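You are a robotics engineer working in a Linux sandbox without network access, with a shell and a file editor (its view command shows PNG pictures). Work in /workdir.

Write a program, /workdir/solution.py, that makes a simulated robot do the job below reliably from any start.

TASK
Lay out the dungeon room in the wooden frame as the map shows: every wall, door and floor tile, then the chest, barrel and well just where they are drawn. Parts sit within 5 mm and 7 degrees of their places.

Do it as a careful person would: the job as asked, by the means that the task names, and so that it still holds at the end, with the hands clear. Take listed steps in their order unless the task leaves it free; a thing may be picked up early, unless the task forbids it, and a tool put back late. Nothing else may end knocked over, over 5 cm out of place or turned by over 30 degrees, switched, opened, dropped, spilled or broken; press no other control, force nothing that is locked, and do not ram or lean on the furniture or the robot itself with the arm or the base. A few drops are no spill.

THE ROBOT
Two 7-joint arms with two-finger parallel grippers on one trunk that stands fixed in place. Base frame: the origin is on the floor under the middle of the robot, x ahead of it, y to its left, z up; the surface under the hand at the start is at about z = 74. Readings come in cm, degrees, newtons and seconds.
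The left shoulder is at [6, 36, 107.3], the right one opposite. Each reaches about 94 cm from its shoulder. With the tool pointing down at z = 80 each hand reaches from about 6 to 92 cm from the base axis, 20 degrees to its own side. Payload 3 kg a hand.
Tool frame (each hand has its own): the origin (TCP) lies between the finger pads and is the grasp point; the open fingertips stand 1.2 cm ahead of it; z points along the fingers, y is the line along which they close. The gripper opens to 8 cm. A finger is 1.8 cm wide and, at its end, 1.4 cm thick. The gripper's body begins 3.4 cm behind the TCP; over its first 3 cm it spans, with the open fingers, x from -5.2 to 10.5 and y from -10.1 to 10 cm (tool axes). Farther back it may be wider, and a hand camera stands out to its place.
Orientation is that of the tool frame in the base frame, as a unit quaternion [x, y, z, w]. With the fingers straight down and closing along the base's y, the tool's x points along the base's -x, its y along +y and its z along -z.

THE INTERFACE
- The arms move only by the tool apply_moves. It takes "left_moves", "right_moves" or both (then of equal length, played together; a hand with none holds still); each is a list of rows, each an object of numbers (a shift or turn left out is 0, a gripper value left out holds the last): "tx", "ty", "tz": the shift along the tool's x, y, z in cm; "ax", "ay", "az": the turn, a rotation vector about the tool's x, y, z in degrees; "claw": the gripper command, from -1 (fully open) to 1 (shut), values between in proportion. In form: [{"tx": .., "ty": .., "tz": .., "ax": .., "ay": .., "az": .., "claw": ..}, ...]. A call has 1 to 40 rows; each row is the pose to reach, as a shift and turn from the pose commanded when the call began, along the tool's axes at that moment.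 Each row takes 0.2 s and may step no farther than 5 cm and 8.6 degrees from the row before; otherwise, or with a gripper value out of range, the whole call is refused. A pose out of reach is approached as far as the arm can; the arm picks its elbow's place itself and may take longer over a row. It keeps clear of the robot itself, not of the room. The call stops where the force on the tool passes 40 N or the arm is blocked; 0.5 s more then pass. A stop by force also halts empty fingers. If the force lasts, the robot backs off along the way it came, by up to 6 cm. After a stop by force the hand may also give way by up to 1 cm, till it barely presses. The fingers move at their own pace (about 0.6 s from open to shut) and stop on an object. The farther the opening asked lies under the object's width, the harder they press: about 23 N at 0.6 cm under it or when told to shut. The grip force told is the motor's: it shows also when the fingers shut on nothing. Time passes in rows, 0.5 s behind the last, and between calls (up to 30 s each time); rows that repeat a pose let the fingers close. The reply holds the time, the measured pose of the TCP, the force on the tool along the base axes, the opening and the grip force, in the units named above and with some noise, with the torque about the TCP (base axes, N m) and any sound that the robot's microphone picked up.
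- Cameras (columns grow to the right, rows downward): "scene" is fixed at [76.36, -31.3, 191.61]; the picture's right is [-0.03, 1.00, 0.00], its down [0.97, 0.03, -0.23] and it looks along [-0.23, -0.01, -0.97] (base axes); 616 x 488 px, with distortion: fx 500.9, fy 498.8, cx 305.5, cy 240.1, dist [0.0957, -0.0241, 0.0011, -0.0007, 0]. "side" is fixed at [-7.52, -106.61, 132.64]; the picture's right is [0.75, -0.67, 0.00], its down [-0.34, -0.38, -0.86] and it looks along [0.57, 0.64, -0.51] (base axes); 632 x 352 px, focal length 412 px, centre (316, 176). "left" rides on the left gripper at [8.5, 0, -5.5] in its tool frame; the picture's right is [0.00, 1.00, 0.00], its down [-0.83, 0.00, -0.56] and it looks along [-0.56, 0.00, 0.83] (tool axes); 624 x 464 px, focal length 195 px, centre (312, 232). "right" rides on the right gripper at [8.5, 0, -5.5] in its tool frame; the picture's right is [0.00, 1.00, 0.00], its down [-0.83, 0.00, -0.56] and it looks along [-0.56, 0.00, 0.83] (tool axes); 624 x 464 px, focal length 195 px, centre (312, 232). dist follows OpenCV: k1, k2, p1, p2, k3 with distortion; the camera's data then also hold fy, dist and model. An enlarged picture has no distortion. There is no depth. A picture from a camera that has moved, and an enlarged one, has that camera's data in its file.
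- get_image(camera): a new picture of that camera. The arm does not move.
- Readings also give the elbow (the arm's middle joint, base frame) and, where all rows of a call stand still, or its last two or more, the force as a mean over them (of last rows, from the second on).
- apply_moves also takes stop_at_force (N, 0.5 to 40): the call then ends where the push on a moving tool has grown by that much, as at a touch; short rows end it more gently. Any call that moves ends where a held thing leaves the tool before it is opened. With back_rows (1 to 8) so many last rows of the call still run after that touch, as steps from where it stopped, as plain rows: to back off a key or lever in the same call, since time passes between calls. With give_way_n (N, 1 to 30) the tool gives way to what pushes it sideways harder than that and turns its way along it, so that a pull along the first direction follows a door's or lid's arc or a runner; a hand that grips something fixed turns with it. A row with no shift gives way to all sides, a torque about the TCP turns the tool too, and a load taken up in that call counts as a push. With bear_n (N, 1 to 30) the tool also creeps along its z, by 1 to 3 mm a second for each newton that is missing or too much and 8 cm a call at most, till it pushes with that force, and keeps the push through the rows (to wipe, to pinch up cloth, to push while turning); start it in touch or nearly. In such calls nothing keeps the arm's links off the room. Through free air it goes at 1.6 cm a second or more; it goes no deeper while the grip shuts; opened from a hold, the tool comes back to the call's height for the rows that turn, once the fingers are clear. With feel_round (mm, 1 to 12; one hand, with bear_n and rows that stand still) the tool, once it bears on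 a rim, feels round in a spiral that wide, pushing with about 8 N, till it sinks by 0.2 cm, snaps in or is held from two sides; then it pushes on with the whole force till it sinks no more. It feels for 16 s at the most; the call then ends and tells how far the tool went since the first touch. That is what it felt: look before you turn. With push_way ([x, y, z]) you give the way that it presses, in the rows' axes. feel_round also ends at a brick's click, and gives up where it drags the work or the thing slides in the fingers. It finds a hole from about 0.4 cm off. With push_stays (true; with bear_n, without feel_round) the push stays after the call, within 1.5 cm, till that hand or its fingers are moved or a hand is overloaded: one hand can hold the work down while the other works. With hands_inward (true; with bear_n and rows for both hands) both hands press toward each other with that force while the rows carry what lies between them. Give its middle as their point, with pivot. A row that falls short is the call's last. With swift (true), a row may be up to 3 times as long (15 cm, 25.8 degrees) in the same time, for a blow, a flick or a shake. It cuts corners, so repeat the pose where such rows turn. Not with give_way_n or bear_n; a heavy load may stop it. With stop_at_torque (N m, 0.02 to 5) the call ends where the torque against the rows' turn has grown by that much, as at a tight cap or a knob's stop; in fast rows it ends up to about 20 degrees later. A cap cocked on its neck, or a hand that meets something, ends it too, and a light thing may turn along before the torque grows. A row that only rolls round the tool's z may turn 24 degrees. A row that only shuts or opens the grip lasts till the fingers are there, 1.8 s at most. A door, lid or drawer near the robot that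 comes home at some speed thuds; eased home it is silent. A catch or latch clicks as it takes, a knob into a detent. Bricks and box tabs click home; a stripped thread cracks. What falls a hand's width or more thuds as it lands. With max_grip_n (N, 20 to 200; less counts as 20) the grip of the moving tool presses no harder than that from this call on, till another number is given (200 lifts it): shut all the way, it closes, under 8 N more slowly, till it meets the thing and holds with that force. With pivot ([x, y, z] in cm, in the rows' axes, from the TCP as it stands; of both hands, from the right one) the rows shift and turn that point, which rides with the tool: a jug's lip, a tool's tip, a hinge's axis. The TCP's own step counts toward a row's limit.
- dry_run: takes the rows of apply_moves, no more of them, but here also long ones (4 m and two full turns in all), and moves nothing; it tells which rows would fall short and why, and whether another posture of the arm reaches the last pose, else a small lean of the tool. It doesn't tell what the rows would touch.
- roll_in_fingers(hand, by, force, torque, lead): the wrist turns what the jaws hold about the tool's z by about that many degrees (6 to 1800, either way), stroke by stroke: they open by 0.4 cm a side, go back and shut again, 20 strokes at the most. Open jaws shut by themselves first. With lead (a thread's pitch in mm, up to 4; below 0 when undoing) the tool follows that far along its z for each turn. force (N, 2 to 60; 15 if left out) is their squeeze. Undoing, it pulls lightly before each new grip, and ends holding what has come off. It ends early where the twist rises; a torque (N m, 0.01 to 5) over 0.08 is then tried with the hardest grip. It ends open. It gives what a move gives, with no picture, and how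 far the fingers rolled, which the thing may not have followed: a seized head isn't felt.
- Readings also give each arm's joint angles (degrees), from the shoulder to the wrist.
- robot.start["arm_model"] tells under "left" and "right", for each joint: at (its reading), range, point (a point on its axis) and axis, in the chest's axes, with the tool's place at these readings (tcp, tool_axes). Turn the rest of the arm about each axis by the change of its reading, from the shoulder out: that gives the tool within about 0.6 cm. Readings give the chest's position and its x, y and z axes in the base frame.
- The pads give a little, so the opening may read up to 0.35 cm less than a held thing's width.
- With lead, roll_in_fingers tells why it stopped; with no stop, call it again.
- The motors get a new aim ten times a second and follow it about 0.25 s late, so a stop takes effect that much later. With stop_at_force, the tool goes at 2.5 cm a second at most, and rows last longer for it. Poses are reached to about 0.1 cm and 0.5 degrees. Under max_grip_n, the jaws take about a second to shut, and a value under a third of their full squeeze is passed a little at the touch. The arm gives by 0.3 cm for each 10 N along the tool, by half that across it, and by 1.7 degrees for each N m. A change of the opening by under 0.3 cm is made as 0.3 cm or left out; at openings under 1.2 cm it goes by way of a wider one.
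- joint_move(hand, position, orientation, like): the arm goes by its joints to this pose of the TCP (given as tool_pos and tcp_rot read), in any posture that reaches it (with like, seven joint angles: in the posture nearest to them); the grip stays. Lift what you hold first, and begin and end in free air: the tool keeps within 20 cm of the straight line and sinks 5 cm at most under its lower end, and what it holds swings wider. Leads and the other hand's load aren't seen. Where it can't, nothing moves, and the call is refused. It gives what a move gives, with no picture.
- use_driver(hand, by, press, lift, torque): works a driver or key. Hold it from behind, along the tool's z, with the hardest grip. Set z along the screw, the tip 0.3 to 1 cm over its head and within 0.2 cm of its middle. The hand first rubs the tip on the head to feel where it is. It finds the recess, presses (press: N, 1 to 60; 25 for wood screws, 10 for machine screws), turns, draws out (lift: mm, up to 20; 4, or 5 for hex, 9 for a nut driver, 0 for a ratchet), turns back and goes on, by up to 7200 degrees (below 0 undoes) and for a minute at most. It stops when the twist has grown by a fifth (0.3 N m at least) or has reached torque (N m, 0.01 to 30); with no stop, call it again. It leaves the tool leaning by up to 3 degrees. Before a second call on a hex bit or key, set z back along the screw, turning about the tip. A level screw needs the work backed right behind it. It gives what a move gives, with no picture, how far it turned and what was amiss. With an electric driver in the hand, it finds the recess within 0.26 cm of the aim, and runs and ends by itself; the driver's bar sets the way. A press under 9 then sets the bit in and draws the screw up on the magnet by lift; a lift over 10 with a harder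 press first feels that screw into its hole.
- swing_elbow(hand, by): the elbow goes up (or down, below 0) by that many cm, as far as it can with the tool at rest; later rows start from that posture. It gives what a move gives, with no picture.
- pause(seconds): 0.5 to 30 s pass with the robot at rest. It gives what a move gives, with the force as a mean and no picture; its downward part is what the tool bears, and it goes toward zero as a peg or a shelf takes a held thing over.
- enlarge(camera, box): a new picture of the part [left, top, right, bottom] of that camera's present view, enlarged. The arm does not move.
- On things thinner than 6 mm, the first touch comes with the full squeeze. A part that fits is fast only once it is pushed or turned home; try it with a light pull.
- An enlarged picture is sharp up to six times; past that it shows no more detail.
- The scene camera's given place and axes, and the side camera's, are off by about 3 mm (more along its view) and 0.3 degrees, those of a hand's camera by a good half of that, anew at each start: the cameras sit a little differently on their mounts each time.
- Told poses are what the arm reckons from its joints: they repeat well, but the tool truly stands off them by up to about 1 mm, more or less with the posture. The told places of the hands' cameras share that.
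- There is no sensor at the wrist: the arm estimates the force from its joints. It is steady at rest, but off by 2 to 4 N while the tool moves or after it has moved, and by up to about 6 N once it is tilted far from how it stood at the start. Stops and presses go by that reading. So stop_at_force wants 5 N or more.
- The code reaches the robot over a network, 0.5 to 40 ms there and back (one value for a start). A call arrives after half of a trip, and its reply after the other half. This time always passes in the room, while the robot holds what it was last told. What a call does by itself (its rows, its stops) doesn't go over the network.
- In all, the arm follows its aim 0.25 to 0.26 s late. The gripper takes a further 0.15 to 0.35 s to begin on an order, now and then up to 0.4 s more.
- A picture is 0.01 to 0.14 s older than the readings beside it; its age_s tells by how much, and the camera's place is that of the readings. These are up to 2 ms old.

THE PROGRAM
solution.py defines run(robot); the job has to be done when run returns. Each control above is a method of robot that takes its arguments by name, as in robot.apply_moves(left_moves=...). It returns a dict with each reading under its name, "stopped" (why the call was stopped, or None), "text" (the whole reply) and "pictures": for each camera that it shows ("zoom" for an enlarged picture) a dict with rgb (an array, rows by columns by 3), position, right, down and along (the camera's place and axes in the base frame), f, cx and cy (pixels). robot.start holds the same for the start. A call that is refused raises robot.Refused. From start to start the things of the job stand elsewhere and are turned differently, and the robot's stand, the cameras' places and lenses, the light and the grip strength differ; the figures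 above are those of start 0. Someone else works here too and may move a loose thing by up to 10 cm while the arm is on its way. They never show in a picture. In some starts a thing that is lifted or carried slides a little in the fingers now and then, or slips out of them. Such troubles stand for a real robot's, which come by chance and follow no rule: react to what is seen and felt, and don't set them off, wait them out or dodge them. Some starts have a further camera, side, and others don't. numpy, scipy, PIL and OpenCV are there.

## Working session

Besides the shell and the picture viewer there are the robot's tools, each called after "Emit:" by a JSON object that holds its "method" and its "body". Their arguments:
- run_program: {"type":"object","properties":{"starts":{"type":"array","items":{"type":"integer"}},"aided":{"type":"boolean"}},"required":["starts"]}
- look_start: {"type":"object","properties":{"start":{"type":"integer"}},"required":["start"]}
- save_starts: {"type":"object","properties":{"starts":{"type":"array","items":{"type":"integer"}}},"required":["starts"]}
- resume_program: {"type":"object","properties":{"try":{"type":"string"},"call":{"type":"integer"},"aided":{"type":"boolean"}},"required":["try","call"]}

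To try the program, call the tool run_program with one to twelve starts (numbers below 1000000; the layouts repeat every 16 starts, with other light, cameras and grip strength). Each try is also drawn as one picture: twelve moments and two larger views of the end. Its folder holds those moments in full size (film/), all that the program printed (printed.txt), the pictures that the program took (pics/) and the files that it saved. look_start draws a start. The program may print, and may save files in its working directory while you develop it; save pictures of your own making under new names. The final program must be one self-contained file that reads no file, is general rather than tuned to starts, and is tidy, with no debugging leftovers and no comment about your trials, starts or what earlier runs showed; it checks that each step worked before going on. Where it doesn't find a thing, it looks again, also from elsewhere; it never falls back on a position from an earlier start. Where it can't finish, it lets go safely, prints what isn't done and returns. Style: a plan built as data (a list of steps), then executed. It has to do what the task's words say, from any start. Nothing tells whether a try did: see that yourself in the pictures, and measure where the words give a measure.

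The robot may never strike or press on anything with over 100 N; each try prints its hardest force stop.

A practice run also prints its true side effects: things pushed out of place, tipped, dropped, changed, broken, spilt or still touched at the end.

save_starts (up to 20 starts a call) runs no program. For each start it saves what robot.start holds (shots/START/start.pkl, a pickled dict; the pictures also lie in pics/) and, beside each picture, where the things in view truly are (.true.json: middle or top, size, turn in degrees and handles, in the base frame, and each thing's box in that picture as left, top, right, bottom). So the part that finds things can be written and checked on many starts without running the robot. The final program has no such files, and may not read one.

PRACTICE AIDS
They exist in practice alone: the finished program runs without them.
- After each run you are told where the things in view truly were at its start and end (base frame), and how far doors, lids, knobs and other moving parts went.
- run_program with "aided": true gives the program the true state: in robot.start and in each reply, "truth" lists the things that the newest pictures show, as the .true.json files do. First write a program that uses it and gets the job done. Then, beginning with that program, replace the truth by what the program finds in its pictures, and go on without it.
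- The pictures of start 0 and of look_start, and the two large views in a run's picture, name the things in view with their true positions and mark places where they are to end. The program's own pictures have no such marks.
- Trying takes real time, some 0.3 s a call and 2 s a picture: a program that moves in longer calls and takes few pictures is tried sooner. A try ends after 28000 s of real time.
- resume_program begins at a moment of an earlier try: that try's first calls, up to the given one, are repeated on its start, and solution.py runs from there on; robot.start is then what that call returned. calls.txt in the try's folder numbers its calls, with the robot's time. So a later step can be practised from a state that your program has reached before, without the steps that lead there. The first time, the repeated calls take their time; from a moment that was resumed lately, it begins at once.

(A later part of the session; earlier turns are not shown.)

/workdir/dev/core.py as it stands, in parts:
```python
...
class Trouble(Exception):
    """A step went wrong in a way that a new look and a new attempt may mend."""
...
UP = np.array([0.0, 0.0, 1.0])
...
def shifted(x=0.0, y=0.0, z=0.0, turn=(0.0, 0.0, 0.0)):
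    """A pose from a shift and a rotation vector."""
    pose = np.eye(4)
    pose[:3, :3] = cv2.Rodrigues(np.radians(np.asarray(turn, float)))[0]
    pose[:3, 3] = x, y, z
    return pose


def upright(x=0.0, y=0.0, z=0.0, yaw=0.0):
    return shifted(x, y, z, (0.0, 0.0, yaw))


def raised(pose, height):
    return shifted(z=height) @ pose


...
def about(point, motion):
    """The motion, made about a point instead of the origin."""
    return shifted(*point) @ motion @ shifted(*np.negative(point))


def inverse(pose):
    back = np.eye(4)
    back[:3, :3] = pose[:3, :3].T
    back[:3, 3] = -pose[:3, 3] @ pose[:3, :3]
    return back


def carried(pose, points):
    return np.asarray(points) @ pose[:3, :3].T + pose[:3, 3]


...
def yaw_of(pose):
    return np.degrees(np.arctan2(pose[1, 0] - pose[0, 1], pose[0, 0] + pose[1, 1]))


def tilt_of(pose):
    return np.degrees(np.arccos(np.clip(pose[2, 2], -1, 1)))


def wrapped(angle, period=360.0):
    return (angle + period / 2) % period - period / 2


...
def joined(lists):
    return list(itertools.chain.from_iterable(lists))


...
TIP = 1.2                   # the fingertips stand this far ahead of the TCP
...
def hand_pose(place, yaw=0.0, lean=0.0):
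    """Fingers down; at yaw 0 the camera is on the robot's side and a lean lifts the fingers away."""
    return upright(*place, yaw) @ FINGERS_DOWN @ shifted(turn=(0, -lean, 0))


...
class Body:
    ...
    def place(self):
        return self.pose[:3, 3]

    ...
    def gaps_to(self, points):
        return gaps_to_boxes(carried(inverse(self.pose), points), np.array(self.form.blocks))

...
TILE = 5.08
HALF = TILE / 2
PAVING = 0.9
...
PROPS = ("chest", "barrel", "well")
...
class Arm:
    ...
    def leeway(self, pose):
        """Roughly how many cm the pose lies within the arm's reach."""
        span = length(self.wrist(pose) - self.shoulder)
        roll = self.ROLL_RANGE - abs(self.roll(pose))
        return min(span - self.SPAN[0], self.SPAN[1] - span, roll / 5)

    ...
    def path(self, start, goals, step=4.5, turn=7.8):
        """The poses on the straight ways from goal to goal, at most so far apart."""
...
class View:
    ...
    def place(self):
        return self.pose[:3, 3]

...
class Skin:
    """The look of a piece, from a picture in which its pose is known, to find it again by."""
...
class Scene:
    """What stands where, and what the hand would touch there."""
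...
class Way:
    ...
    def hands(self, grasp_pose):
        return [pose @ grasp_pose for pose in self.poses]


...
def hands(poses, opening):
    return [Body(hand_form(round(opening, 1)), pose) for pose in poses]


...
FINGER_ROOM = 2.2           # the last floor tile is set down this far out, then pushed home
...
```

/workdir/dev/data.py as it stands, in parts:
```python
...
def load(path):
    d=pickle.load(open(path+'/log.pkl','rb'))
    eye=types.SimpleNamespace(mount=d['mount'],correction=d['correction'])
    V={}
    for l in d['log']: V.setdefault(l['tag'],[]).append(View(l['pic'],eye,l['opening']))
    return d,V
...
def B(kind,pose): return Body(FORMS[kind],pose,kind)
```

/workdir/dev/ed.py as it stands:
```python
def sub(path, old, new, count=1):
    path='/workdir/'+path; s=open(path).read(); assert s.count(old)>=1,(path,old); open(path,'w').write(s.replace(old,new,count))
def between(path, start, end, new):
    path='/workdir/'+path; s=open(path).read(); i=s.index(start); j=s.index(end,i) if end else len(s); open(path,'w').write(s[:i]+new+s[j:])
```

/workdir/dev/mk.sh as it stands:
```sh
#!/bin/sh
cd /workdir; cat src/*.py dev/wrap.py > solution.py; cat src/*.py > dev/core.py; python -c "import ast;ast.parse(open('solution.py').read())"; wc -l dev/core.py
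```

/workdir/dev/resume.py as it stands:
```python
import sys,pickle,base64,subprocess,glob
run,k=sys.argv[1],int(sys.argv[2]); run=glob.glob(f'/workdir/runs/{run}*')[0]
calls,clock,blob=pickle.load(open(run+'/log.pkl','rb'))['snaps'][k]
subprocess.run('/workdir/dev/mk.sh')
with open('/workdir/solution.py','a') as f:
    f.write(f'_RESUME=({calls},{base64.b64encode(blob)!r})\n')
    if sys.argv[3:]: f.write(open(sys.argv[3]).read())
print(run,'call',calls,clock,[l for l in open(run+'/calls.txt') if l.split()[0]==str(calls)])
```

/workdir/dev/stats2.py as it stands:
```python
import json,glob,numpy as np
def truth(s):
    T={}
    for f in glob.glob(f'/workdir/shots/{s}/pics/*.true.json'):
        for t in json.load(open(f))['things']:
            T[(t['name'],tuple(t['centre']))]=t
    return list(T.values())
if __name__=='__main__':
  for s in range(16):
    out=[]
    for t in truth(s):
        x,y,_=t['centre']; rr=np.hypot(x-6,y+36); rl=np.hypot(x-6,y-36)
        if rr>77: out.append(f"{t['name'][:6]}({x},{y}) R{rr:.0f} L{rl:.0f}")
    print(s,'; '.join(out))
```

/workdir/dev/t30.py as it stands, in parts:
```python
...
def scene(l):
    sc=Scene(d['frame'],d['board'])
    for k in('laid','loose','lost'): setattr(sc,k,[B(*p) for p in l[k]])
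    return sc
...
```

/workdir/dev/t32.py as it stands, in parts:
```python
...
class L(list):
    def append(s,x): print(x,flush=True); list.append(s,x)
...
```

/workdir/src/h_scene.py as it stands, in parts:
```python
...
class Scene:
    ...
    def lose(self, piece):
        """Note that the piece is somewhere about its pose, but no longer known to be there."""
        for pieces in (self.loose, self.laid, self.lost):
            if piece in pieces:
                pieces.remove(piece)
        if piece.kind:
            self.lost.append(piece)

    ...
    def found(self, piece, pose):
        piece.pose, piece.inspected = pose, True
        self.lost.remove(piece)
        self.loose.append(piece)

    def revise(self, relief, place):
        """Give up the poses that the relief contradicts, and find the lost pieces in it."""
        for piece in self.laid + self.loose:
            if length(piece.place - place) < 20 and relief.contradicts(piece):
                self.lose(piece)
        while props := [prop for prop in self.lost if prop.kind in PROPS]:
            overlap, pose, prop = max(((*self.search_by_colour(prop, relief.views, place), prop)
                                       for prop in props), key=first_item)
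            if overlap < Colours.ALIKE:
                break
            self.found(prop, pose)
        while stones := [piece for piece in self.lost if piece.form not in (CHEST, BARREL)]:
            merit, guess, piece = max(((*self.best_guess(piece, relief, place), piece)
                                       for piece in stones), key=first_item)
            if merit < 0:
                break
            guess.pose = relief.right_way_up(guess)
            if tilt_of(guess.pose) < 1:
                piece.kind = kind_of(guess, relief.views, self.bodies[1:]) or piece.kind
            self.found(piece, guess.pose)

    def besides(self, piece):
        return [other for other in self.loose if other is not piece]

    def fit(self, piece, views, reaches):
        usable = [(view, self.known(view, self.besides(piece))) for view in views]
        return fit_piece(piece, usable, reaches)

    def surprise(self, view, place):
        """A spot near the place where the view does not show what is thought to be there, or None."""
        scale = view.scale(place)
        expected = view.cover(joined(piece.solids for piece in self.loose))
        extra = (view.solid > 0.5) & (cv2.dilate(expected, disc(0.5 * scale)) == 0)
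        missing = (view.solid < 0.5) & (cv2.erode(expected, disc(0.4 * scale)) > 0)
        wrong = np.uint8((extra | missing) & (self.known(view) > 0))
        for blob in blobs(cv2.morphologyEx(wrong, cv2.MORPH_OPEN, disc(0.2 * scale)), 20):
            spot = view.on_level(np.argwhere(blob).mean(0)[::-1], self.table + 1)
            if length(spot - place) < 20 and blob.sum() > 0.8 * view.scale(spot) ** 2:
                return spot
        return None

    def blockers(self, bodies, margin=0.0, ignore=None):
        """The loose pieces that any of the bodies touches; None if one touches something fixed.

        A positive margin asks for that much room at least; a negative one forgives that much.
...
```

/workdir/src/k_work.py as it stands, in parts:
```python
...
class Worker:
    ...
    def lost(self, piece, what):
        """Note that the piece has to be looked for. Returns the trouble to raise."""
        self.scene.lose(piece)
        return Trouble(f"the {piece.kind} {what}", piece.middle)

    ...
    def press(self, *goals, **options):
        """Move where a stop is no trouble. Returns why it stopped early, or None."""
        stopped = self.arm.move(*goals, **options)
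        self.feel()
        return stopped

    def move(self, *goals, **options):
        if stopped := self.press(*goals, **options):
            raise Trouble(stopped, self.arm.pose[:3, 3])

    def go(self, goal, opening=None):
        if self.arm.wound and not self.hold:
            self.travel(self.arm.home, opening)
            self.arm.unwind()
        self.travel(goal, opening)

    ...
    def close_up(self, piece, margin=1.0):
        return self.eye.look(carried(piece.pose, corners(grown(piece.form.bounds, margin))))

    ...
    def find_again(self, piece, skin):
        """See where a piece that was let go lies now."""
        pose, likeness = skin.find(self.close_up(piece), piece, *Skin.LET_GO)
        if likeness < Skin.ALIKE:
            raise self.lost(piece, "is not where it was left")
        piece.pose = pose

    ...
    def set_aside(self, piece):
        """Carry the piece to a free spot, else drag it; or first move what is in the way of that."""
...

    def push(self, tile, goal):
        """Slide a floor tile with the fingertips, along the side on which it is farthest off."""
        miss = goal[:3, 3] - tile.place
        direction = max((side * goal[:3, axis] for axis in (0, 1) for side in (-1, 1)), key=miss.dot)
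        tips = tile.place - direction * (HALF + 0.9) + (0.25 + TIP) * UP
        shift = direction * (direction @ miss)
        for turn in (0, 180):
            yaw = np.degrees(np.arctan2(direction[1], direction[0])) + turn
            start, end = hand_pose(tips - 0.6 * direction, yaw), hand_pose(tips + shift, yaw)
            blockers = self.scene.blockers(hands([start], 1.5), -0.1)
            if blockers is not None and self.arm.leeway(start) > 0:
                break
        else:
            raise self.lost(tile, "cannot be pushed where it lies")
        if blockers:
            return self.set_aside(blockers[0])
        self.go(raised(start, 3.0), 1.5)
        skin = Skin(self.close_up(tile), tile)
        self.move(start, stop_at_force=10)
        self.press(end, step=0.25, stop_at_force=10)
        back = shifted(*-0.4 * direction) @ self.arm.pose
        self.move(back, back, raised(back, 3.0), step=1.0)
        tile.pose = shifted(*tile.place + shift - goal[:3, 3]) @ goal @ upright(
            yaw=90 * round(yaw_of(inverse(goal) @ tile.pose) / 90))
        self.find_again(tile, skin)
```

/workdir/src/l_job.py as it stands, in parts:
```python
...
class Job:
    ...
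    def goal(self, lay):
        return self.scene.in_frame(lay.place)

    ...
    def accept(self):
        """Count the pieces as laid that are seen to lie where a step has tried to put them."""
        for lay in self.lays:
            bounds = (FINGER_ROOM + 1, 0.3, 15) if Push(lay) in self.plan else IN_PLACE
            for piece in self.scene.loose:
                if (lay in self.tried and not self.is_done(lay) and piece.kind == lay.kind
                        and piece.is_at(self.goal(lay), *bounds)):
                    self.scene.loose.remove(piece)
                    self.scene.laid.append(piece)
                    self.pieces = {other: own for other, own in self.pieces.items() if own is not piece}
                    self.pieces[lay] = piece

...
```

```bash
cd /workdir && cat > dev/t43.py <<'EOF'
from data import *
for o in pickle.load(open('dev/reliefs.pkl','rb')):
    sc=Scene(o['frame'],o['board']); sc.laid=[B(*p) for p in o['laid']]; sc.loose=[B(*p) for p in o['loose']]+[B(*p) for p in o['lost'] if p[0] in PROPS]
    top=sc.frame.place[2]+PAVING
    pts=o['points']; pts=pts[abs(pts[:,2]-top-0.4)<1.0]
    over=pts*(1,1,0)+(top+0.6)*UP
    pts=pts[np.all([b.gaps_to(over)>0.5 for b in sc.bodies],0)]
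    tiles=[t for t in sc.laid if t.kind not in PROPS]
    on=np.any([abs(carried(inverse(t.pose),pts)[:,:2]).max(1)<HALF for t in tiles],0)
    if on.sum()<20: print(o['path'],'few'); continue
    usual=np.median(pts[on,2]); res=[]
    for t in tiles:
        for yaw in range(0,360,90):
            x,y,_=carried(inverse(t.pose@upright(yaw=yaw)),pts).T
            h=pts[(abs(x-1.4)<0.9)&(abs(y)<2.3),2]-usual
            if len(h)>=20: res.append((round(np.median(h),2),round(np.percentile(h,25),2),len(h),t.kind,tuple(carried(inverse(o['frame']),t.place)[:2].round().astype(int).tolist()),round(wrapped(yaw_of(t.pose)+yaw))))
    res.sort(reverse=True)
    print(o['path'][5:],o['views'][0],len(tiles),round(usual-top,2),len(res),[(float(r[0]),float(r[1]))+r[2:] for r in res[:3]])
EOF
python dev/t43.py
```

```text
012_start0 420 16 -0.02 60 [(0.07, -0.05, 90, 'flagstone', (-2, 3), -89), (0.06, -0.14, 355, 'grate', (2, -2), -90), (0.05, -0.08, 130, 'corner', (-8, 8), 0)]
012_start0 432 16 0.0 61 [(0.27, 0.06, 48, 'flagstone', (2, 3), 0), (0.22, 0.04, 94, 'wall', (-3, 8), 0), (0.19, 0.01, 122, 'corner', (-8, 8), 0)]
015_start0 79 16 0.06 61 [(0.73, 0.65, 280, 'grate', (2, -2), 90), (0.58, 0.25, 257, 'grate', (2, -2), 0), (0.44, 0.21, 296, 'grate', (2, -2), -180)]
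015_start0 107 16 -0.05 59 [(0.74, 0.54, 292, 'grate', (2, -2), 90), (0.39, 0.23, 286, 'grate', (2, -2), 0), (0.39, 0.17, 286, 'grate', (2, -2), -180)]
016_start1 96 12 -0.01 43 [(0.25, 0.16, 91, 'wall', (2, 8), -1), (0.19, 0.02, 150, 'wall', (2, 8), -91), (0.18, -0.07, 148, 'flagstone', (3, 3), 180)]
016_start1 144 16 -0.06 61 [(0.18, 0.04, 37, 'flagstone', (-3, -3), 90), (0.13, -0.02, 28, 'flagstone', (-3, -3), 0), (0.08, -0.07, 95, 'wall', (-2, 8), 180)]
016_start10 240 15 -0.05 52 [(0.18, 0.03, 85, 'flagstone', (-3, 3), 0), (0.15, -0.01, 88, 'flagstone', (3, 3), 180), (0.14, -0.11, 124, 'wall', (3, 8), -1)]
016_start10 291 16 -0.03 60 [(0.63, -0.02, 41, 'flagstone', (3, 3), -90), (0.55, -0.12, 136, 'corner', (-7, 8), -90), (0.55, -0.27, 24, 'corner', (-7, 8), 180)]
016_start11 159 16 0.04 44 [(0.25, -0.05, 40, 'flagstone', (3, 3), -180), (0.2, -0.02, 78, 'door corner', (8, 8), 179), (0.18, -0.06, 74, 'flagstone', (3, 3), 0)]
016_start11 181 16 -0.06 63 [(0.13, 0.03, 30, 'flagstone', (-3, -3), -180), (0.11, 0.0, 115, 'door', (-8, 3), -90), (0.11, -0.09, 86, 'flagstone', (-3, 2), 91)]
016_start3 151 16 -0.01 59 [(0.16, -0.02, 85, 'flagstone', (-3, 3), -180), (0.15, -0.01, 68, 'flagstone', (-3, 3), -90), (0.15, -0.04, 24, 'flagstone', (-3, -3), -90)]
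016_start4 139 12 0.01 40 [(0.22, 0.03, 139, 'flagstone', (3, 3), 180), (0.18, -0.14, 168, 'flagstone', (3, 3), 90), (0.17, 0.1, 54, 'wall', (-8, -3), -90)]
016_start4 197 16 0.09 61 [(0.21, 0.02, 45, 'flagstone', (-2, -3), -90), (0.16, -0.02, 33, 'flagstone', (-2, -3), 180), (0.11, -0.05, 144, 'corner', (-8, 8), -89)]
016_start5 122 16 -0.03 58 [(0.09, -0.03, 34, 'flagstone', (-2, -3), -179), (0.05, -0.31, 35, 'flagstone', (3, 3), 90), (0.04, -0.02, 258, 'grate', (3, -3), -90)]
016_start7 340 14 0.02 49 [(0.16, 0.07, 69, 'wall', (8, 3), -90), (0.15, 0.04, 65, 'door corner', (8, 8), -91), (0.14, -0.03, 32, 'door', (-8, 3), -180)]
016_start7 378 16 0.02 62 [(0.17, 0.07, 72, 'flagstone', (3, 3), 90), (0.14, 0.01, 142, 'wall', (3, 8), 0), (0.13, -0.02, 72, 'flagstone', (3, 3), 180)]
016_start8 43 1 -0.12 4 [(0.06, -0.1, 184, 'flagstone', (2, 3), -178), (0.04, -0.16, 168, 'flagstone', (2, 3), -88), (0.02, -0.13, 94, 'flagstone', (2, 3), 2)]
016_start8 169 16 -0.07 62 [(0.09, 0.01, 39, 'flagstone', (2, 3), 2), (0.07, -0.04, 151, 'corner', (8, -8), -180), (0.07, -0.07, 288, 'grate', (3, -3), 90)]
016_start9 138 16 -0.01 60 [(0.05, -0.07, 143, 'corner', (-8, 8), -90), (0.04, -0.03, 122, 'wall', (3, 8), 180), (0.04, -0.04, 71, 'flagstone', (-2, 3), 180)]
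022_start15 113 16 -0.01 60 [(0.14, -0.22, 21, 'wall', (3, 8), 90), (0.11, -0.21, 100, 'wall', (3, 8), 180), (0.1, -0.09, 149, 'wall', (8, -3), -90)]
023_start16 118 16 -0.02 61 [(0.16, -0.08, 22, 'corner', (-8, 8), -180), (0.15, 0.02, 67, 'flagstone', (2, 3), 0), (0.08, -0.02, 40, 'flagstone', (-2, -3), 179)]
023_start18 122 16 0.02 59 [(0.1, -0.01, 247, 'grate', (3, -2), 180), (0.08, -0.15, 36, 'flagstone', (2, 3), 0), (0.07, -0.02, 246, 'grate', (3, -2), 90)]
023_start22 137 16 -0.05 57 [(0.46, -0.03, 122, 'wall', (-2, -8), -180), (0.18, 0.03, 110, 'door', (3, -8), -179), (0.17, -0.02, 127, 'corner', (8, -8), 180)]
023_start28 119 16 -0.02 63 [(0.3, 0.04, 31, 'wall', (-8, -2), -180), (0.15, -0.0, 139, 'corner', (-8, 8), 0), (0.14, -0.17, 35, 'door', (-8, 3), 180)]
023_start29 134 16 -0.09 55 [(0.15, -0.04, 94, 'door', (3, -8), 0), (0.11, -0.0, 160, 'corner', (8, -8), 180), (0.11, -0.01, 296, 'grate', (3, -3), 1)]
023_start30 67 8 -0.16 30 [(0.13, 0.05, 21, 'wall', (8, -3), -1), (0.12, -0.06, 22, 'wall', (8, 3), 1), (0.07, -0.08, 102, 'door', (3, -8), -180)]
023_start30 147 16 -0.09 62 [(0.23, 0.04, 27, 'flagstone', (-3, -3), 90), (0.21, 0.0, 32, 'flagstone', (-3, -3), 0), (0.11, -0.04, 72, 'flagstone', (3, 2), 90)]
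023_start35 136 16 0.02 55 [(0.09, -0.01, 119, 'flagstone', (-2, -2), -180), (0.06, -0.02, 22, 'wall', (3, 8), 90), (0.04, -0.01, 26, 'wall', (8, -3), 0)]
023_start35 175 16 -0.1 60 [(0.13, 0.02, 95, 'corner', (-8, 8), -1), (0.13, -0.03, 24, 'wall', (-8, -3), 180), (0.13, -0.05, 42, 'flagstone', (-3, 3), 0)]
023_start39 103 15 -0.06 37 [(0.17, 0.08, 89, 'door', (-8, 3), -90), (0.13, 0.03, 147, 'wall', (-2, 8), -1), (0.12, 0.07, 103, 'wall', (-2, 8), 179)]
023_start39 136 16 -0.1 61 [(0.24, -0.43, 25, 'wall', (-8, -3), 180), (0.17, 0.05, 166, 'wall', (-3, -8), 180), (0.15, -0.03, 159, 'door', (3, -8), 180)]
023_start42 142 16 0.15 58 [(0.77, 0.67, 110, 'flagstone', (-2, 3), 0), (0.68, 0.32, 90, 'flagstone', (-2, 3), 90), (0.45, 0.32, 47, 'flagstone', (-2, 3), -90)]
023_start42 160 16 -0.02 57 [(0.75, 0.61, 144, 'flagstone', (-2, 3), 0), (0.75, 0.34, 27, 'flagstone', (-2, 3), -90), (0.57, 0.43, 106, 'flagstone', (-2, 3), 90)]
023_start47 126 7 -0.18 26 [(0.19, 0.09, 81, 'wall', (8, 3), 90), (0.14, -0.1, 123, 'flagstone', (3, 3), -178), (0.12, -0.04, 167, 'flagstone', (-2, -3), 0)]
023_start47 196 16 -0.0 56 [(0.13, -0.01, 117, 'corner', (-8, 8), 0), (0.09, -0.05, 53, 'flagstone', (3, 3), -178), (0.09, -0.11, 30, 'door corner', (8, 8), 91)]
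```

```bash
cd /workdir && cat > /tmp/e.py <<'EOF'
import sys; sys.path.insert(0,'dev')
from ed import *
sub('src/h_scene.py','''            self.found(piece, guess.pose)

    def besides''','''            self.found(piece, guess.pose)
        for tile, pose in self.riders(relief):
            self.lose(tile)
            self.found(tile, pose)

    def riders(self, relief):
        """The laid tiles that have one edge up on a neighbour, each with its pose."""
        top = self.frame.place[2] + PAVING
        points = relief.points[np.abs(relief.points[:, 2] - top - 0.4) < 1.0]
        over = points * (1, 1, 0) + (top + 0.6) * UP
        points = points[np.all([body.gaps_to(over) > 0.5 for body in self.bodies], 0)]
        tiles = [tile for tile in self.laid if tile.kind not in PROPS]
        paving = joined(points[tile.gaps_to(points * (1, 1, 0) + top * UP) < 0.2, 2] for tile in tiles)

        def rise(side):
            x, y, _ = carried(inverse(side), points).T
            strip = points[(np.abs(x - 1.4) < 0.9) & (np.abs(y) < 2.3), 2]
            return np.percentile(strip, 25) - np.median(paving) if len(strip) > 25 else 0

        tipped = shifted(0.25) @ about((-HALF, 0, 0), shifted(turn=(0, -np.degrees(PAVING / TILE), 0)))
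        sides = [max((tile.pose @ upright(yaw=yaw) for yaw in range(0, 360, 90)), key=rise) for tile in tiles]
        return [(tile, side @ tipped @ inverse(side) @ tile.pose)
                for tile, side in zip(tiles, sides) if rise(side) > 0.38]

    def besides''')
between('src/k_work.py','    def push(self, tile, goal):','        self.find_again(tile, skin)\n','''XXX''') if False else None
s=open('src/k_work.py').read()
i=s.index('    def push(self, tile, goal):')
s=s[:i]+'''    def push(self, tile, goal):
        """Slide a floor tile with the fingertips, along the side on which it is farthest off.

        One that rides on a neighbour is pushed off it, by its raised edge and from over the walls.
        """
        rides, miss = tilt_of(tile.pose) > 5, goal[:3, 3] - tile.place
        direction = max((side * goal[:3, axis] for axis in (0, 1) for side in (-1, 1)),
                        key=(tile.pose[:3, 2] if rides else miss).dot)
        height, run_up, beyond = (1.45, 1.2, 0.3) if rides else (0.25, 0.6, 0.0)
        tips = tile.place - direction * (HALF + 0.9) + (miss[2] + height + TIP) * UP
        shift = direction * (direction @ miss + beyond)
        for turn in (0, 180):
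            yaw = np.degrees(np.arctan2(direction[1], direction[0])) + turn
            start, end = hand_pose(tips - run_up * direction, yaw), hand_pose(tips + shift, yaw)
            blockers = self.scene.blockers(hands([start], 1.5), -0.1)
            if blockers is not None and self.arm.leeway(start) > 0:
                break
        else:
            raise self.lost(tile, "cannot be pushed where it lies")
        if blockers:
            return self.set_aside(blockers[0])
        self.go(raised(start, 3.0), 1.5)
        skin = Skin(self.close_up(tile), tile)
        self.move(start, stop_at_force=10)
        self.press(end, step=0.25, stop_at_force=10)
        back = shifted(*-0.4 * direction) @ self.arm.pose
        self.move(back, back, raised(back, 3.0), step=1.0)
        tile.pose = shifted(*(shift - miss)[:2]) @ goal @ upright(
            yaw=90 * round(yaw_of(inverse(goal) @ tile.pose) / 90))
        if rides:
            raise Trouble(f"the {tile.kind} rode on its neighbour", tile.place)
        self.find_again(tile, skin)
'''
open('src/k_work.py','w').write(s)
sub('src/l_job.py','(FINGER_ROOM + 1, 0.3, 15)','(FINGER_ROOM + 1, 0.7, 15)')
EOF
python /tmp/e.py; cat > dev/hookB.py <<'EOF'
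def _hook(job):
    job.doubts.append(job.scene.frame.place)
EOF
python dev/resume.py 023_start42 25 dev/hookB.py
```

```text
2551 dev/core.py
/workdir/runs/023_start42 call 346 738.4 ['346 738.4 s enlarge\n']
```

Emit:
{"method": "resume_program", "body": {"try": "023_start42", "call": 346}}

```text
start 42: the program ran to its end; ended at 946 s after 127 calls; force stops 0; side effects: none; picture: runs/024_start42/film.png
truly, at the start (base frame, cm): flagstone tile middle [45.3, -5.8, 74.4], turned -98.0 degrees; iron grate tile middle [39.9, -23.9, 74.4], turned -8.0 degrees; flagstone tile middle [30.7, -31.6, 74.4], turned 16.0 degrees; flagstone tile middle [45.4, -70.8, 74.4], turned 50.0 degrees; straight wall tile middle [36.3, -10.3, 76.9], turned -167.0 degrees; double door corner tile middle [38.5, -55.8, 76.9], turned -107.0 degrees; blind corner tile middle [55.1, -16.5, 76.9], turned -107.0 degrees; straight wall tile middle [58.1, -63.7, 76.9], turned -146.0 degrees; straight wall tile middle [74.9, -7.8, 76.9], turned 175.0 degrees; door wall tile middle [48.7, -57.5, 76.9], turned -131.0 degrees; straight wall tile middle [64.7, -21.0, 76.9], turned -15.0 degrees; straight wall tile middle [67.5, -54.1, 76.9], turned -82.0 degrees; straight wall tile middle [59.2, -6.0, 76.9], turned 115.0 degrees; blind corner tile middle [64.0, -83.9, 76.9], turned 76.0 degrees; door wall tile middle [42.3, 6.3, 76.9], turned 176.0 degrees; blind corner tile middle [59.0, -73.4, 76.9], turned -132.0 degrees
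truly, at the end (base frame, cm): flagstone tile middle [63.7, -34.5, 75.3], turned -89.0 degrees; iron grate tile middle [63.8, -39.7, 75.3], turned 0.0 degrees; flagstone tile middle [58.7, -39.6, 75.3], turned 0.0 degrees; flagstone tile middle [58.6, -34.5, 75.3], turned 90.0 degrees; straight wall tile middle [53.5, -39.6, 77.8], turned 90.0 degrees; double door corner tile middle [68.9, -29.3, 77.8], turned -90.0 degrees; blind corner tile middle [53.6, -44.7, 77.8], turned 90.0 degrees; straight wall tile middle [58.8, -44.7, 77.8], turned 180.0 degrees; straight wall tile middle [58.8, -29.4, 77.8], turned 0.0 degrees; door wall tile middle [63.8, -44.7, 77.8], turned 180.0 degrees; straight wall tile middle [68.9, -34.4, 77.8], turned -90.0 degrees; straight wall tile middle [68.9, -39.5, 77.8], turned -90.0 degrees; straight wall tile middle [63.9, -29.4, 77.8], turned 0.0 degrees; blind corner tile middle [53.7, -29.4, 77.8], turned 0.0 degrees; door wall tile middle [53.4, -34.5, 77.8], turned 90.0 degrees; blind corner tile middle [68.9, -44.6, 77.8], turned -180.0 degrees
pushing the flagstone at (-2.5, 2.5) home: the flagstone rode on its neighbour
done
```

```bash
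cd /workdir && cat runs/024_start42/log.txt | cut -c1-260; grep -n "astray\|TROUBLE\|seat False\|STOP" runs/023_start47/log.txt | cut -c1-220
```

```text
[738 p-1] STEP #0 recovering j [19. 16. -8.] off [0. 0. 0.]
[765 p11]   through []
[765 p11]  REVISE 0s at [ 61.3 -37.   75. ] [0, 4, 8] ['flagstone(59.0,-34.4,75.1 y90 t0)->(59.2,-34.4,75.6 y90 t10)'] lost []
[765 p11] STEP #1 pushing the flagstone at (-2.5, 2.5) home j [-4. 17.  2.] off [ 0.09 -0.02 -0.03]
[778 p12] TROUBLE the flagstone rode on its neighbour [ 58.44 -34.36  75.02]
[778 p12] STEP #2 recovering j [-9. 28. 10.] off [ 0.1  -0.   -0.01]
[806 p24]   through []
[806 p24]  REVISE 0s at [ 58.4 -34.4  75. ] [13, 17, 21] [] lost []
[806 p24] STEP #3 the chest at (2.6, 2.6) j [ 21.  12. -17.] off [ 0.06  0.02 -0.06]
[806 p24]  MOVE chest (38.7,-16.7,74.1 y57 t0) hand [ -0.  -0. -33.] -> (63.9,-34.4,75.9 y88 t0) [-0. -0. -2.] w2.96 c0.0 s0,0 way0.6 
[812 p25]   fit 0.79 moved [-0.02  0.17 -1.1 ]
[817 p25]   grip 0 -> 2.91 27.1 [-0.5, 0.6, 0.4]
[817 p26]   fit 1.00 moved [ 0.1  -0.06  0.08]
[823 p27]   colour in hand 0.98
[827 p27]   grip 3.76 -> 3.71 0.0 [0.8, 0.7, -0.9]
[829 p28]   colour fit 0.97 [ 0.02 -0.02  0.    0.    0.    0.06]
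[829 p28] STEP #4 the barrel at (-2.6, 2.6) j [-0. 27.  2.] off [ 0.03  0.01 -0.06]
[829 p28]  MOVE barrel (48.6,-78.9,74.1 y2 t0) hand [ 0.  0. 92.] -> (58.7,-34.4,75.9 y-0 t0) [ 0. -0. 90.] w2.14 c0.0 s0,0 way0.6 
[833 p29]   fit 1.00 moved [-0.07  0.01 -1.54]
[838 p29]   grip 0 -> 1.98 26.9 [-0.7, 0.1, -1.1]
[838 p30]   fit 1.00 moved [ 0.   -0.19 13.72]
[845 p31]   colour in hand 0.91
[849 p31]   grip 2.94 -> 2.99 0.0 [0.2, 0.5, -0.8]
[850 p32]   colour fit 0.89 [  0.08   0.19   0.     0.     0.   -59.56]
[850 p32] STEP #5 the well at (-2.6, -2.6) j [-14.  21.  14.] off [ 0.05 -0.01 -0.03]
[850 p32]  MOVE well (81.1,-68.3,74.1 y4 t0) hand [  4. -15.  14.] -> (67.8,-68.9,74.1 y0 t0) [  3. -15.  10.] w3.20 c0.0 s0,0 way0.0 ASIDE
[857 p33]   fit 1.00 moved [-0.02 -0.06  0.01]
[862 p33]   grip 0 -> 3.14 27.3 [-0.1, 0.5, -1.8]
[870 p33]   grip 4.0 -> 4.03 0.0 [-0.6, 0.2, -1.1]
[872 p34]   fit 1.00 moved [-0.11 -0.09  0.65]
[872 p34] STEP #6 the well at (-2.6, -2.6) j [-34.  40.   6.] off [ 0.03 -0.01 -0.05]
[872 p34]  MOVE well (67.7,-68.9,74.1 y1 t0) hand [ -0.  -0. -89.] -> (58.7,-39.6,75.9 y-0 t0) [ -0.   0. -90.] w3.20 c0.0 s0,0 way0.6 
[876 p35]   fit 1.00 moved [0.18 0.13 0.39]
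[882 p35]   grip 0 -> 3.14 26.7 [-1.5, -0.7, -0.2]
[882 p36]   fit 0.97 moved [-0.09  0.06 10.54]
[888 p37]   colour in hand 0.92
[890 p37]   STOP stopped in row 10 (right hand): the force on the tool changed by as much as was asked; the commanded pose now  [ 58.78 -39.62  77.91] [-0.1, 0.6, 1.3] 3.14
[892 p37]   grip 4.0 -> 4.03 0.1 [-0.4, 0.8, 0.1]
[893 p38]   colour fit 0.96 [ 0.09 -0.03  0.    0.    0.    1.4 ]
[893 p38] STEP #7 the last check j [ 22.  23. -25.] off [ 0.05  0.04 -0.01]
[918 p50]   through []
[918 p50]   colour chest 0.99 (64.0,-34.4,75.9 y86 t0)
[918 p50]   colour barrel 0.96 (58.7,-34.2,75.9 y6 t0)
[918 p50]   colour well 1.0 (58.7,-39.8,75.9 y-8 t0)
[918 p50]   colour chest 0.99 (64.0,-34.4,75.9 y86 t0)
[918 p50]   colour barrel 0.96 (58.7,-34.2,75.9 y6 t0)
[918 p50]   colour barrel 0.96 (58.7,-34.2,75.9 y6 t0)
[918 p50]  REVISE 21s at [ 61.3 -37.   75. ] [39, 43, 47] ['chest(63.9,-34.4,75.9 y88 t0)->(64.0,-34.4,75.9 y86 t0)', 'barrel(58.8,-34.3,75.9 y-60 t0)->(58.7,-34.2,75.9 y6 t0)', 'well(58.8,-39.7,75.9 y1 t0)->(58.7,-39.8,75.9 y-8 t0)'] lost []
[946 p50] real time 287
38:[260 p41]   STOP stopped in row 10 (right hand): the force on the tool changed by as much as was asked; the commanded pose now  [ 39.5  -44.06  79.17] [-0.6, 0.8, 0.1] 1.08
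44:[267 p43] TROUBLE something by the flagstone has moved [ 68.6  -62.11  75.07]
70:[408 p65]   STOP stopped in row 13 (right hand): the force on the tool changed by as much as was asked; the commanded pose now  [ 87.42 -61.93  78.28] [-0.5, -2.4, -0.2] 0.0
71:[416 p65] TROUBLE the barrel was dragged, as it could not be taken where it lay [ 81.44 -66.59  75.43]
80:[482 p78]   STOP stopped in row 10 (right hand): the force on the tool changed by as much as was asked; the commanded pose now  [ 35.77 -65.01  75.71] [-0.4, -1.0, -0.3] 2.01
82:[485 p78] TROUBLE the barrel is let go on its edge or side [ 35.87 -64.85  75.1 ]
91:[538 p91]   STOP stopped in row 10 (right hand): the force on the tool changed by as much as was asked; the commanded pose now  [ 32.35 -64.32  75.85] [-0.9, 1.6, 2.9] 2.01
93:[541 p91] TROUBLE the barrel is let go on its edge or side [ 31.88 -64.74  75.59]
136:[679 p121]   STOP stopped in row 13 (right hand): the force on the tool changed by as much as was asked; the commanded pose now  [ 57.81 -46.95  82.09] [0.1, 0.1, 3.1] 1.02
138:[679 p122]   seat False [ 0.11  1.06 -0.46  5.27  5.5  -0.02] [0.1, 0.1, 3.1]
146:[701 p125]   STOP stopped in row 3 (right hand): the force on the tool changed by as much as was asked; the commanded pose now l [ 58.01 -46.95  82.48] [-0.9, -0.9, 0.1] 2.19
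148:[703 p125] TROUBLE the wall was not between the fingers [ 58.08 -45.76  76.64]
155:[758 p137]   STOP stopped in row 10 (right hand): the force on the tool changed by as much as was asked; the commanded pose now  [ 38.89 -43.83  77.16] [0.0, 0.0, -1.1] 1.08
270:[1050 p194]   STOP stopped in row 10 (right hand): the force on the tool changed by as much as was asked; the commanded pose now  [ 58.68 -39.59  77.91] [-1.3, 0.9, 0.5] 3.12
```

View /workdir/runs/024_start42/film.png

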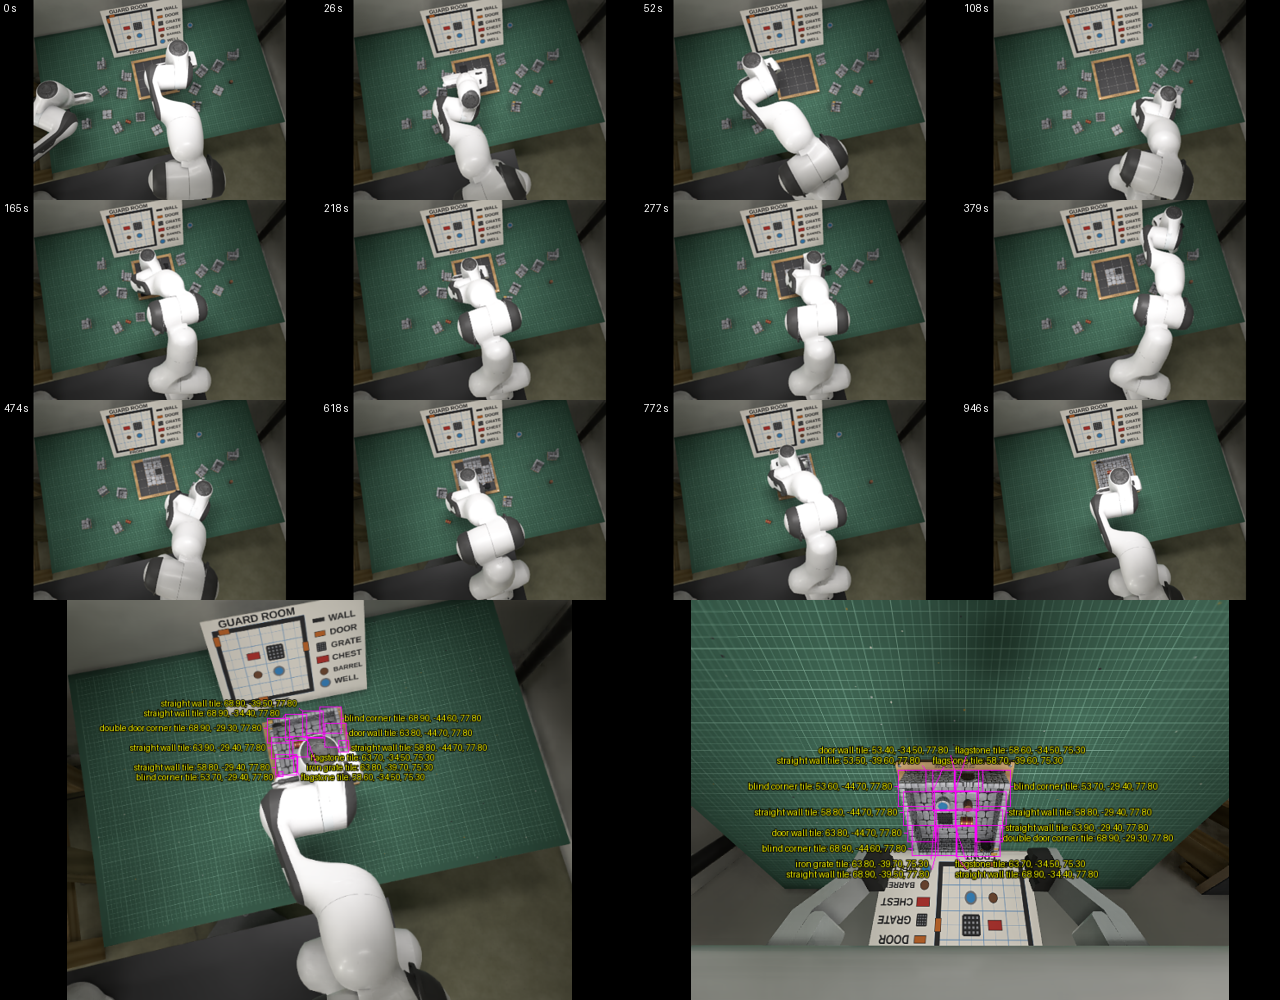

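```bash
cd /workdir && sed -n 128,165p runs/023_start47/log.txt | cut -c1-250; grep -h "MOVE chest" runs/023*/log.txt runs/016*/log.txt | grep -v ASIDE | sed 's/.*->//' | cut -c1-40; grep -h "MOVE grate" runs/023*/log.txt runs/016*/log.txt | grep -v ASIDE | sed 's/.*->//' | cut -c1-40 | head -30; sed -n 95,161p src/e_frame.py
```

```text
[658 p117]   grip 1.86 -> 1.86 0.1 [-0.5, 0.5, 0.2]
[659 p118]   skin 0.71 in hand axes [ 0.03 -0.01 -0.    0.    0.   -0.14] at [   2.6    -7.6    -0.      0.     -0.   -179.99]
[659 p118] STEP #22 the wall at (-2.5, -7.6) j [  3.  29. -13.] off [-0.04 -0.04 -0.03]
[659 p118]  MOVE wall (37.8,-45.0,74.1 y-60 t0) hand [  0.   0. 120.] -> (58.7,-44.6,75.0 y180 t0) [-0. -0. -0.] w1.06 c0.0 s0,0 way0.0 
[664 p119]   fit 0.99 moved [ 0.05 -0.01  0.32]
[668 p119]   grip 0 -> 1.08 37.7 [-1.5, 0.0, 0.4]
[668 p120]   fit 0.99 moved [-0.05 -0.02 -0.23]
[674 p121]   skin 0.51 in hand axes [ 0.   -0.    0.6   0.    5.61 -0.  ] at [  -4.96   -9.63    1.42   -8.98   -7.91 -179.34]
[679 p121]   STOP stopped in row 13 (right hand): the force on the tool changed by as much as was asked; the commanded pose now  [ 57.81 -46.95  82.09] [0.1, 0.1, 3.1] 1.02
[679 p122]   skin 0.65 in hand axes [ 0.   -0.    1.73 -0.   -5.66 -0.  ] at [ -2.64  -8.65  -0.46  -8.63   8.27 179.58]
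[679 p122]   seat False [ 0.11  1.06 -0.46  5.27  5.5  -0.02] [0.1, 0.1, 3.1]
[684 p123]   skin 0.66 in hand axes [ 0.   -0.   -0.05 -0.    0.03  0.  ] at [ -4.57  -9.57   1.84  -0.56   7.38 179.66]
[692 p124]   skin 0.64 in hand axes [-0.   -0.   -0.04  0.    0.21 -0.  ] at [ -2.7   -7.74  -0.01   0.25   0.26 179.97]
[692 p124]   seat True [ 0.17  0.15 -0.01  0.16 -0.16 -0.03] [-1.3, 1.0, -1.5]
[695 p124]   grip 1.86 -> 1.92 0.0 [-1.2, 1.1, -0.8]
[696 p125]   skin 0.59 in hand axes [ 0.43 -0.17 -0.    0.    0.   -0.62] at [  -3.14   -7.91   -0.      0.     -0.   -179.41]
[696 p125] STEP #23 picking up what fell j [  7.  23. -18.] off [-0.01 -0.01 -0.02]
[696 p125]  MOVE wall (58.0,-44.9,75.0 y-180 t0) hand [-0. -0.  0.] -> (38.3,-42.9,74.1 y-120 t0) [ 0. -0. 60.] w1.06 c0.0 s0,0 way0.0 ASIDE
[701 p125]   STOP stopped in row 3 (right hand): the force on the tool changed by as much as was asked; the commanded pose now l [ 58.01 -46.95  82.48] [-0.9, -0.9, 0.1] 2.19
[702 p125]   grip 2.16 -> 2.19 0.1 [-1.0, -1.1, 0.4]
[703 p125] TROUBLE the wall was not between the fingers [ 58.08 -45.76  76.64]
[703 p125] STEP #24 recovering j [  7.  22. -18.] off [-0.01 -0.01 -0.02]
[732 p137]   through []
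[732 p137]  REVISE 14s at [ 58.1 -45.8  76.6] [126, 130, 134] ['wall(58.0,-44.9,75.0 y-180 t0)->(57.8,-45.0,75.0 y-180 t6)'] lost []
[732 p137] STEP #25 picking up what fell j [  1.  14. -13.] off [-0.04 -0.02 -0.05]
[732 p137]  MOVE wall (57.8,-45.0,75.0 y-180 t6) hand [-6. -1.  0.] -> (37.8,-42.1,74.1 y-150 t0) [ 0. -0. 30.] w1.06 c0.7 s0.0,0 way0.0 ASIDE
[752 p137]   grip 0 -> 1.08 37.8 [-1.0, 0.2, 0.2]
[758 p137]   STOP stopped in row 10 (right hand): the force on the tool changed by as much as was asked; the commanded pose now  [ 38.89 -43.83  77.16] [0.0, 0.0, -1.1] 1.08
[760 p137]   grip 1.86 -> 1.86 0.0 [-0.2, -0.1, -1.1]
[762 p138]   fit 0.99 moved [-0.32  0.01  0.15]
[762 p138] STEP #26 the wall at (-2.5, -7.6) j [ 14.  -0. -27.] off [-0.01  0.01 -0.05]
[762 p138]  MOVE wall (38.1,-42.0,74.1 y-150 t0) hand [ 0. -0. 30.] -> (58.7,-44.6,75.0 y180 t0) [-0. -0. -0.] w1.06 c0.0 s0,0 way0.0 
[764 p139]   fit 1.00 moved [ 0.04  0.02 -0.  ]
[768 p139]   grip 0 -> 1.08 38.5 [-1.1, -0.3, 0.1]
[768 p140]   fit 0.99 moved [-0.03 -0.02 -0.07]
[771 p141]   skin 0.86 in hand axes [ 0.   -0.    0.01  0.    0.01  0.  ] at [  -4.5    -9.55    1.89   -0.14   -7.83 -179.54]
[778 p142]   skin 0.86 in hand axes [ 0.   -0.    0.01 -0.   -0.11 -0.  ] at [ -2.56  -7.63  -0.02  -0.24  -0.03 179.82]
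[778 p142]   seat True [ 0.03  0.04 -0.02 -0.02  0.15 -0.18] [-1.3, 0.8, 2.0]
 (63.8,-34.4,75.9 y90 t0) [ 0. -0.  0.] 
 (63.7,-34.5,75.9 y90 t0) [-0. -0. -0.] 
 (63.7,-34.4,75.9 y92 t0) [ 0. -0.  2.] 
 (63.7,-34.4,75.9 y91 t0) [ -0.  -0. -89
 (63.9,-34.4,75.9 y89 t0) [-0. -0. -1.] 
 (63.9,-29.4,76.0 y92 t0) [ 0. -0.  2.] 
 (63.9,-29.4,76.0 y92 t0) [ 0. -0.  2.] 
 (63.8,-29.5,75.8 y92 t0) [ 0. -0.  2.] 
 (63.8,-29.5,75.8 y-88 t0) [ 0. -0.  2.]
 (63.8,-34.4,75.8 y90 t0) [-0. -0. -0.] 
 (63.9,-34.4,75.9 y88 t0) [-0. -0. -2.] 
 (63.8,-34.5,75.9 y90 t0) [ 0. -0.  0.] 
 (68.9,-34.4,76.0 y89 t0) [-0. -0. -1.] 
 (63.9,-34.5,75.9 y90 t0) [-0. -0. -0.] 
 (63.7,-34.3,75.9 y91 t0) [ 0. -0.  1.] 
 (63.7,-29.4,75.9 y90 t0) [-0. -0. -0.] 
 (63.7,-34.4,75.8 y90 t0) [ 0. -0.  0.] 
 (68.8,-34.4,75.9 y90 t0) [ 0. -0.  0.] 
 (63.8,-34.4,75.9 y90 t0) [-0. -0. -0.] 
 (63.8,-34.4,75.9 y90 t0) [ 0. -0.  0.] 
 (63.8,-34.3,75.9 y91 t0) [ 0. -0.  1.] 
 (63.7,-39.5,75.0 y-0 t0) [ -0.   0. -90
 (63.6,-39.6,75.0 y90 t0) [ 0. -0. 90.] 
 (63.7,-39.5,75.0 y0 t0) [ -0.  -0. -90.
 (63.6,-39.6,75.0 y0 t0) [ -0.  -0. -90.
 (63.8,-39.6,75.0 y-90 t0) [ -0.   0. -9
 (63.8,-34.5,75.1 y90 t0) [ 0.  0. 90.] 
 (63.7,-34.6,74.9 y90 t0) [ 0. -0. 90.] 
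 (63.7,-34.6,74.9 y90 t0) [ -0.   0. -90
 (63.8,-39.5,74.9 y-0 t0) [ -0.   0. -90
 (63.8,-39.5,75.0 y-0 t0) [ 0. -0. 90.] 
 (63.7,-39.6,75.0 y-0 t0) [  7.  -0. -90
 (68.8,-39.5,75.1 y-0 t0) [ -0.   0. -90
 (63.8,-39.6,75.0 y-0 t0) [ 0. -0. 90.] 
 (63.8,-39.6,75.0 y-0 t0) [ 0. -0. 90.] 
 (63.7,-39.5,75.0 y90 t0) [ 0. -0. 90.] 
 (63.7,-39.6,75.0 y0 t0) [  7.   0. -90.
 (63.7,-34.5,75.0 y90 t0) [ 0. -0. 90.] 
 (63.6,-39.5,74.9 y90 t0) [ 0. -0. 90.] 
 (68.8,-39.6,75.0 y0 t0) [ -0.  -0. -90.
 (63.7,-39.5,75.0 y-0 t0) [ -0.   0. -90
 (63.7,-39.6,75.0 y90 t0) [ 0.  0. 90.] 
 (63.7,-39.6,75.0 y90 t0) [ 0.  0. 90.] 
 (63.7,-39.4,75.0 y90 t0) [ 0. -0. 90.] 
        foot = carried(board, (0.0, MAP_FOOT, 0.0))
        error = length(view.project(carried(board, PLAN_CORNERS)) - quad).max()
        if error < 3 and abs(foot[2] - TABLE_ABOUT) < 3 and 30 < tilt_of(board) < 95:
            return board
    return None


def sharpened_quad(quad, blob):
    """The corners of a blob, clockwise in the picture, from lines fitted to its four sides."""
    outline = max(cv2.findContours(blob.astype(np.uint8), cv2.RETR_EXTERNAL,
                                   cv2.CHAIN_APPROX_NONE)[0], key=len)[:, 0].astype(np.float32)
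    quad = quad[np.argsort(np.arctan2(*(quad - quad.mean(0)).T[::-1]))]
    lines = []
    for start, end in zip(quad, np.roll(quad, -1, axis=0)):
        normal = unit((end - start)[::-1] * (1, -1))
        near = outline[np.abs((outline - start) @ normal) < 5]
        dx, dy, x, y = cv2.fitLine(near, cv2.DIST_L1, 0, 0.01, 0.01).ravel()
        lines.append((dy, -dx, dx * y - dy * x))
    meets = np.cross(np.roll(lines, 1, axis=0), lines).astype(float)
    return meets[:, :2] / meets[:, 2:]


@dataclass
class Drawing:
    """What the map shows, in the frame's axes: x away from the robot and y to its left."""
    doors: set = field(default_factory=set)     # (row, column) of the cells with a door
    grates: set = field(default_factory=set)
    props: dict = field(default_factory=dict)   # kind: (x, y, yaw)


def read_map(view, board):
    """The Drawing on the map, or None if part of it is hidden or makes no sense."""
    side = 60 * CELLS
    steps = ((np.arange(side) + 0.5) / side - 0.5) * PLAN_SIDE
    rows, columns = np.meshgrid(steps, steps, indexing="ij")
    pixels = view.project(carried(board, np.stack([-columns, rows, 0 * rows], -1)))
    if sample(view.clear, pixels).mean() < 0.995:
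        return None
    rgb = sample(view.rgb, pixels) + 6
    rgb /= np.median(rgb, axis=(0, 1))
    red, green, blue = np.log(rgb).transpose(2, 0, 1)
    inner = np.maximum(abs(rows), abs(columns)) < 0.44 * PLAN_SIDE
    warm = red - blue > 0.4
    marks = {"chest": inner & warm & (red - green > 0.85),
             "barrel": inner & warm & (red - green < 0.7),
             "well": inner & (blue - red > 0.55)}
    dark = inner & (rgb.max(2) < 0.5) & ~warm

    def opened(mask):
        return cv2.morphologyEx(mask.astype(np.uint8), cv2.MORPH_OPEN, disc(3))

    def cell(blob):
        return tuple((np.argwhere(blob).mean(0) * CELLS // side).astype(int).tolist())

    drawing = Drawing()
    drawing.doors = {cell(blob) for blob in blobs(opened(warm & ~inner), 120)}
    drawing.grates = {cell(blob) for blob in blobs(dark, 600)}
    for kind, mask in marks.items():
        found = blobs(opened(mask), 150)
        if len(found) != 1:
            return None
        points = (np.argwhere(found[0]) + 0.5 - side / 2) / side * CELLS * CELL
        axis = np.linalg.eigh(np.cov(points.T))[1][:, 1]
        yaw = np.degrees(np.arctan2(axis[1], axis[0])) if FORMS[kind].period else 0.0
        drawing.props[kind] = (*points.mean(0), yaw)
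    return drawing
```

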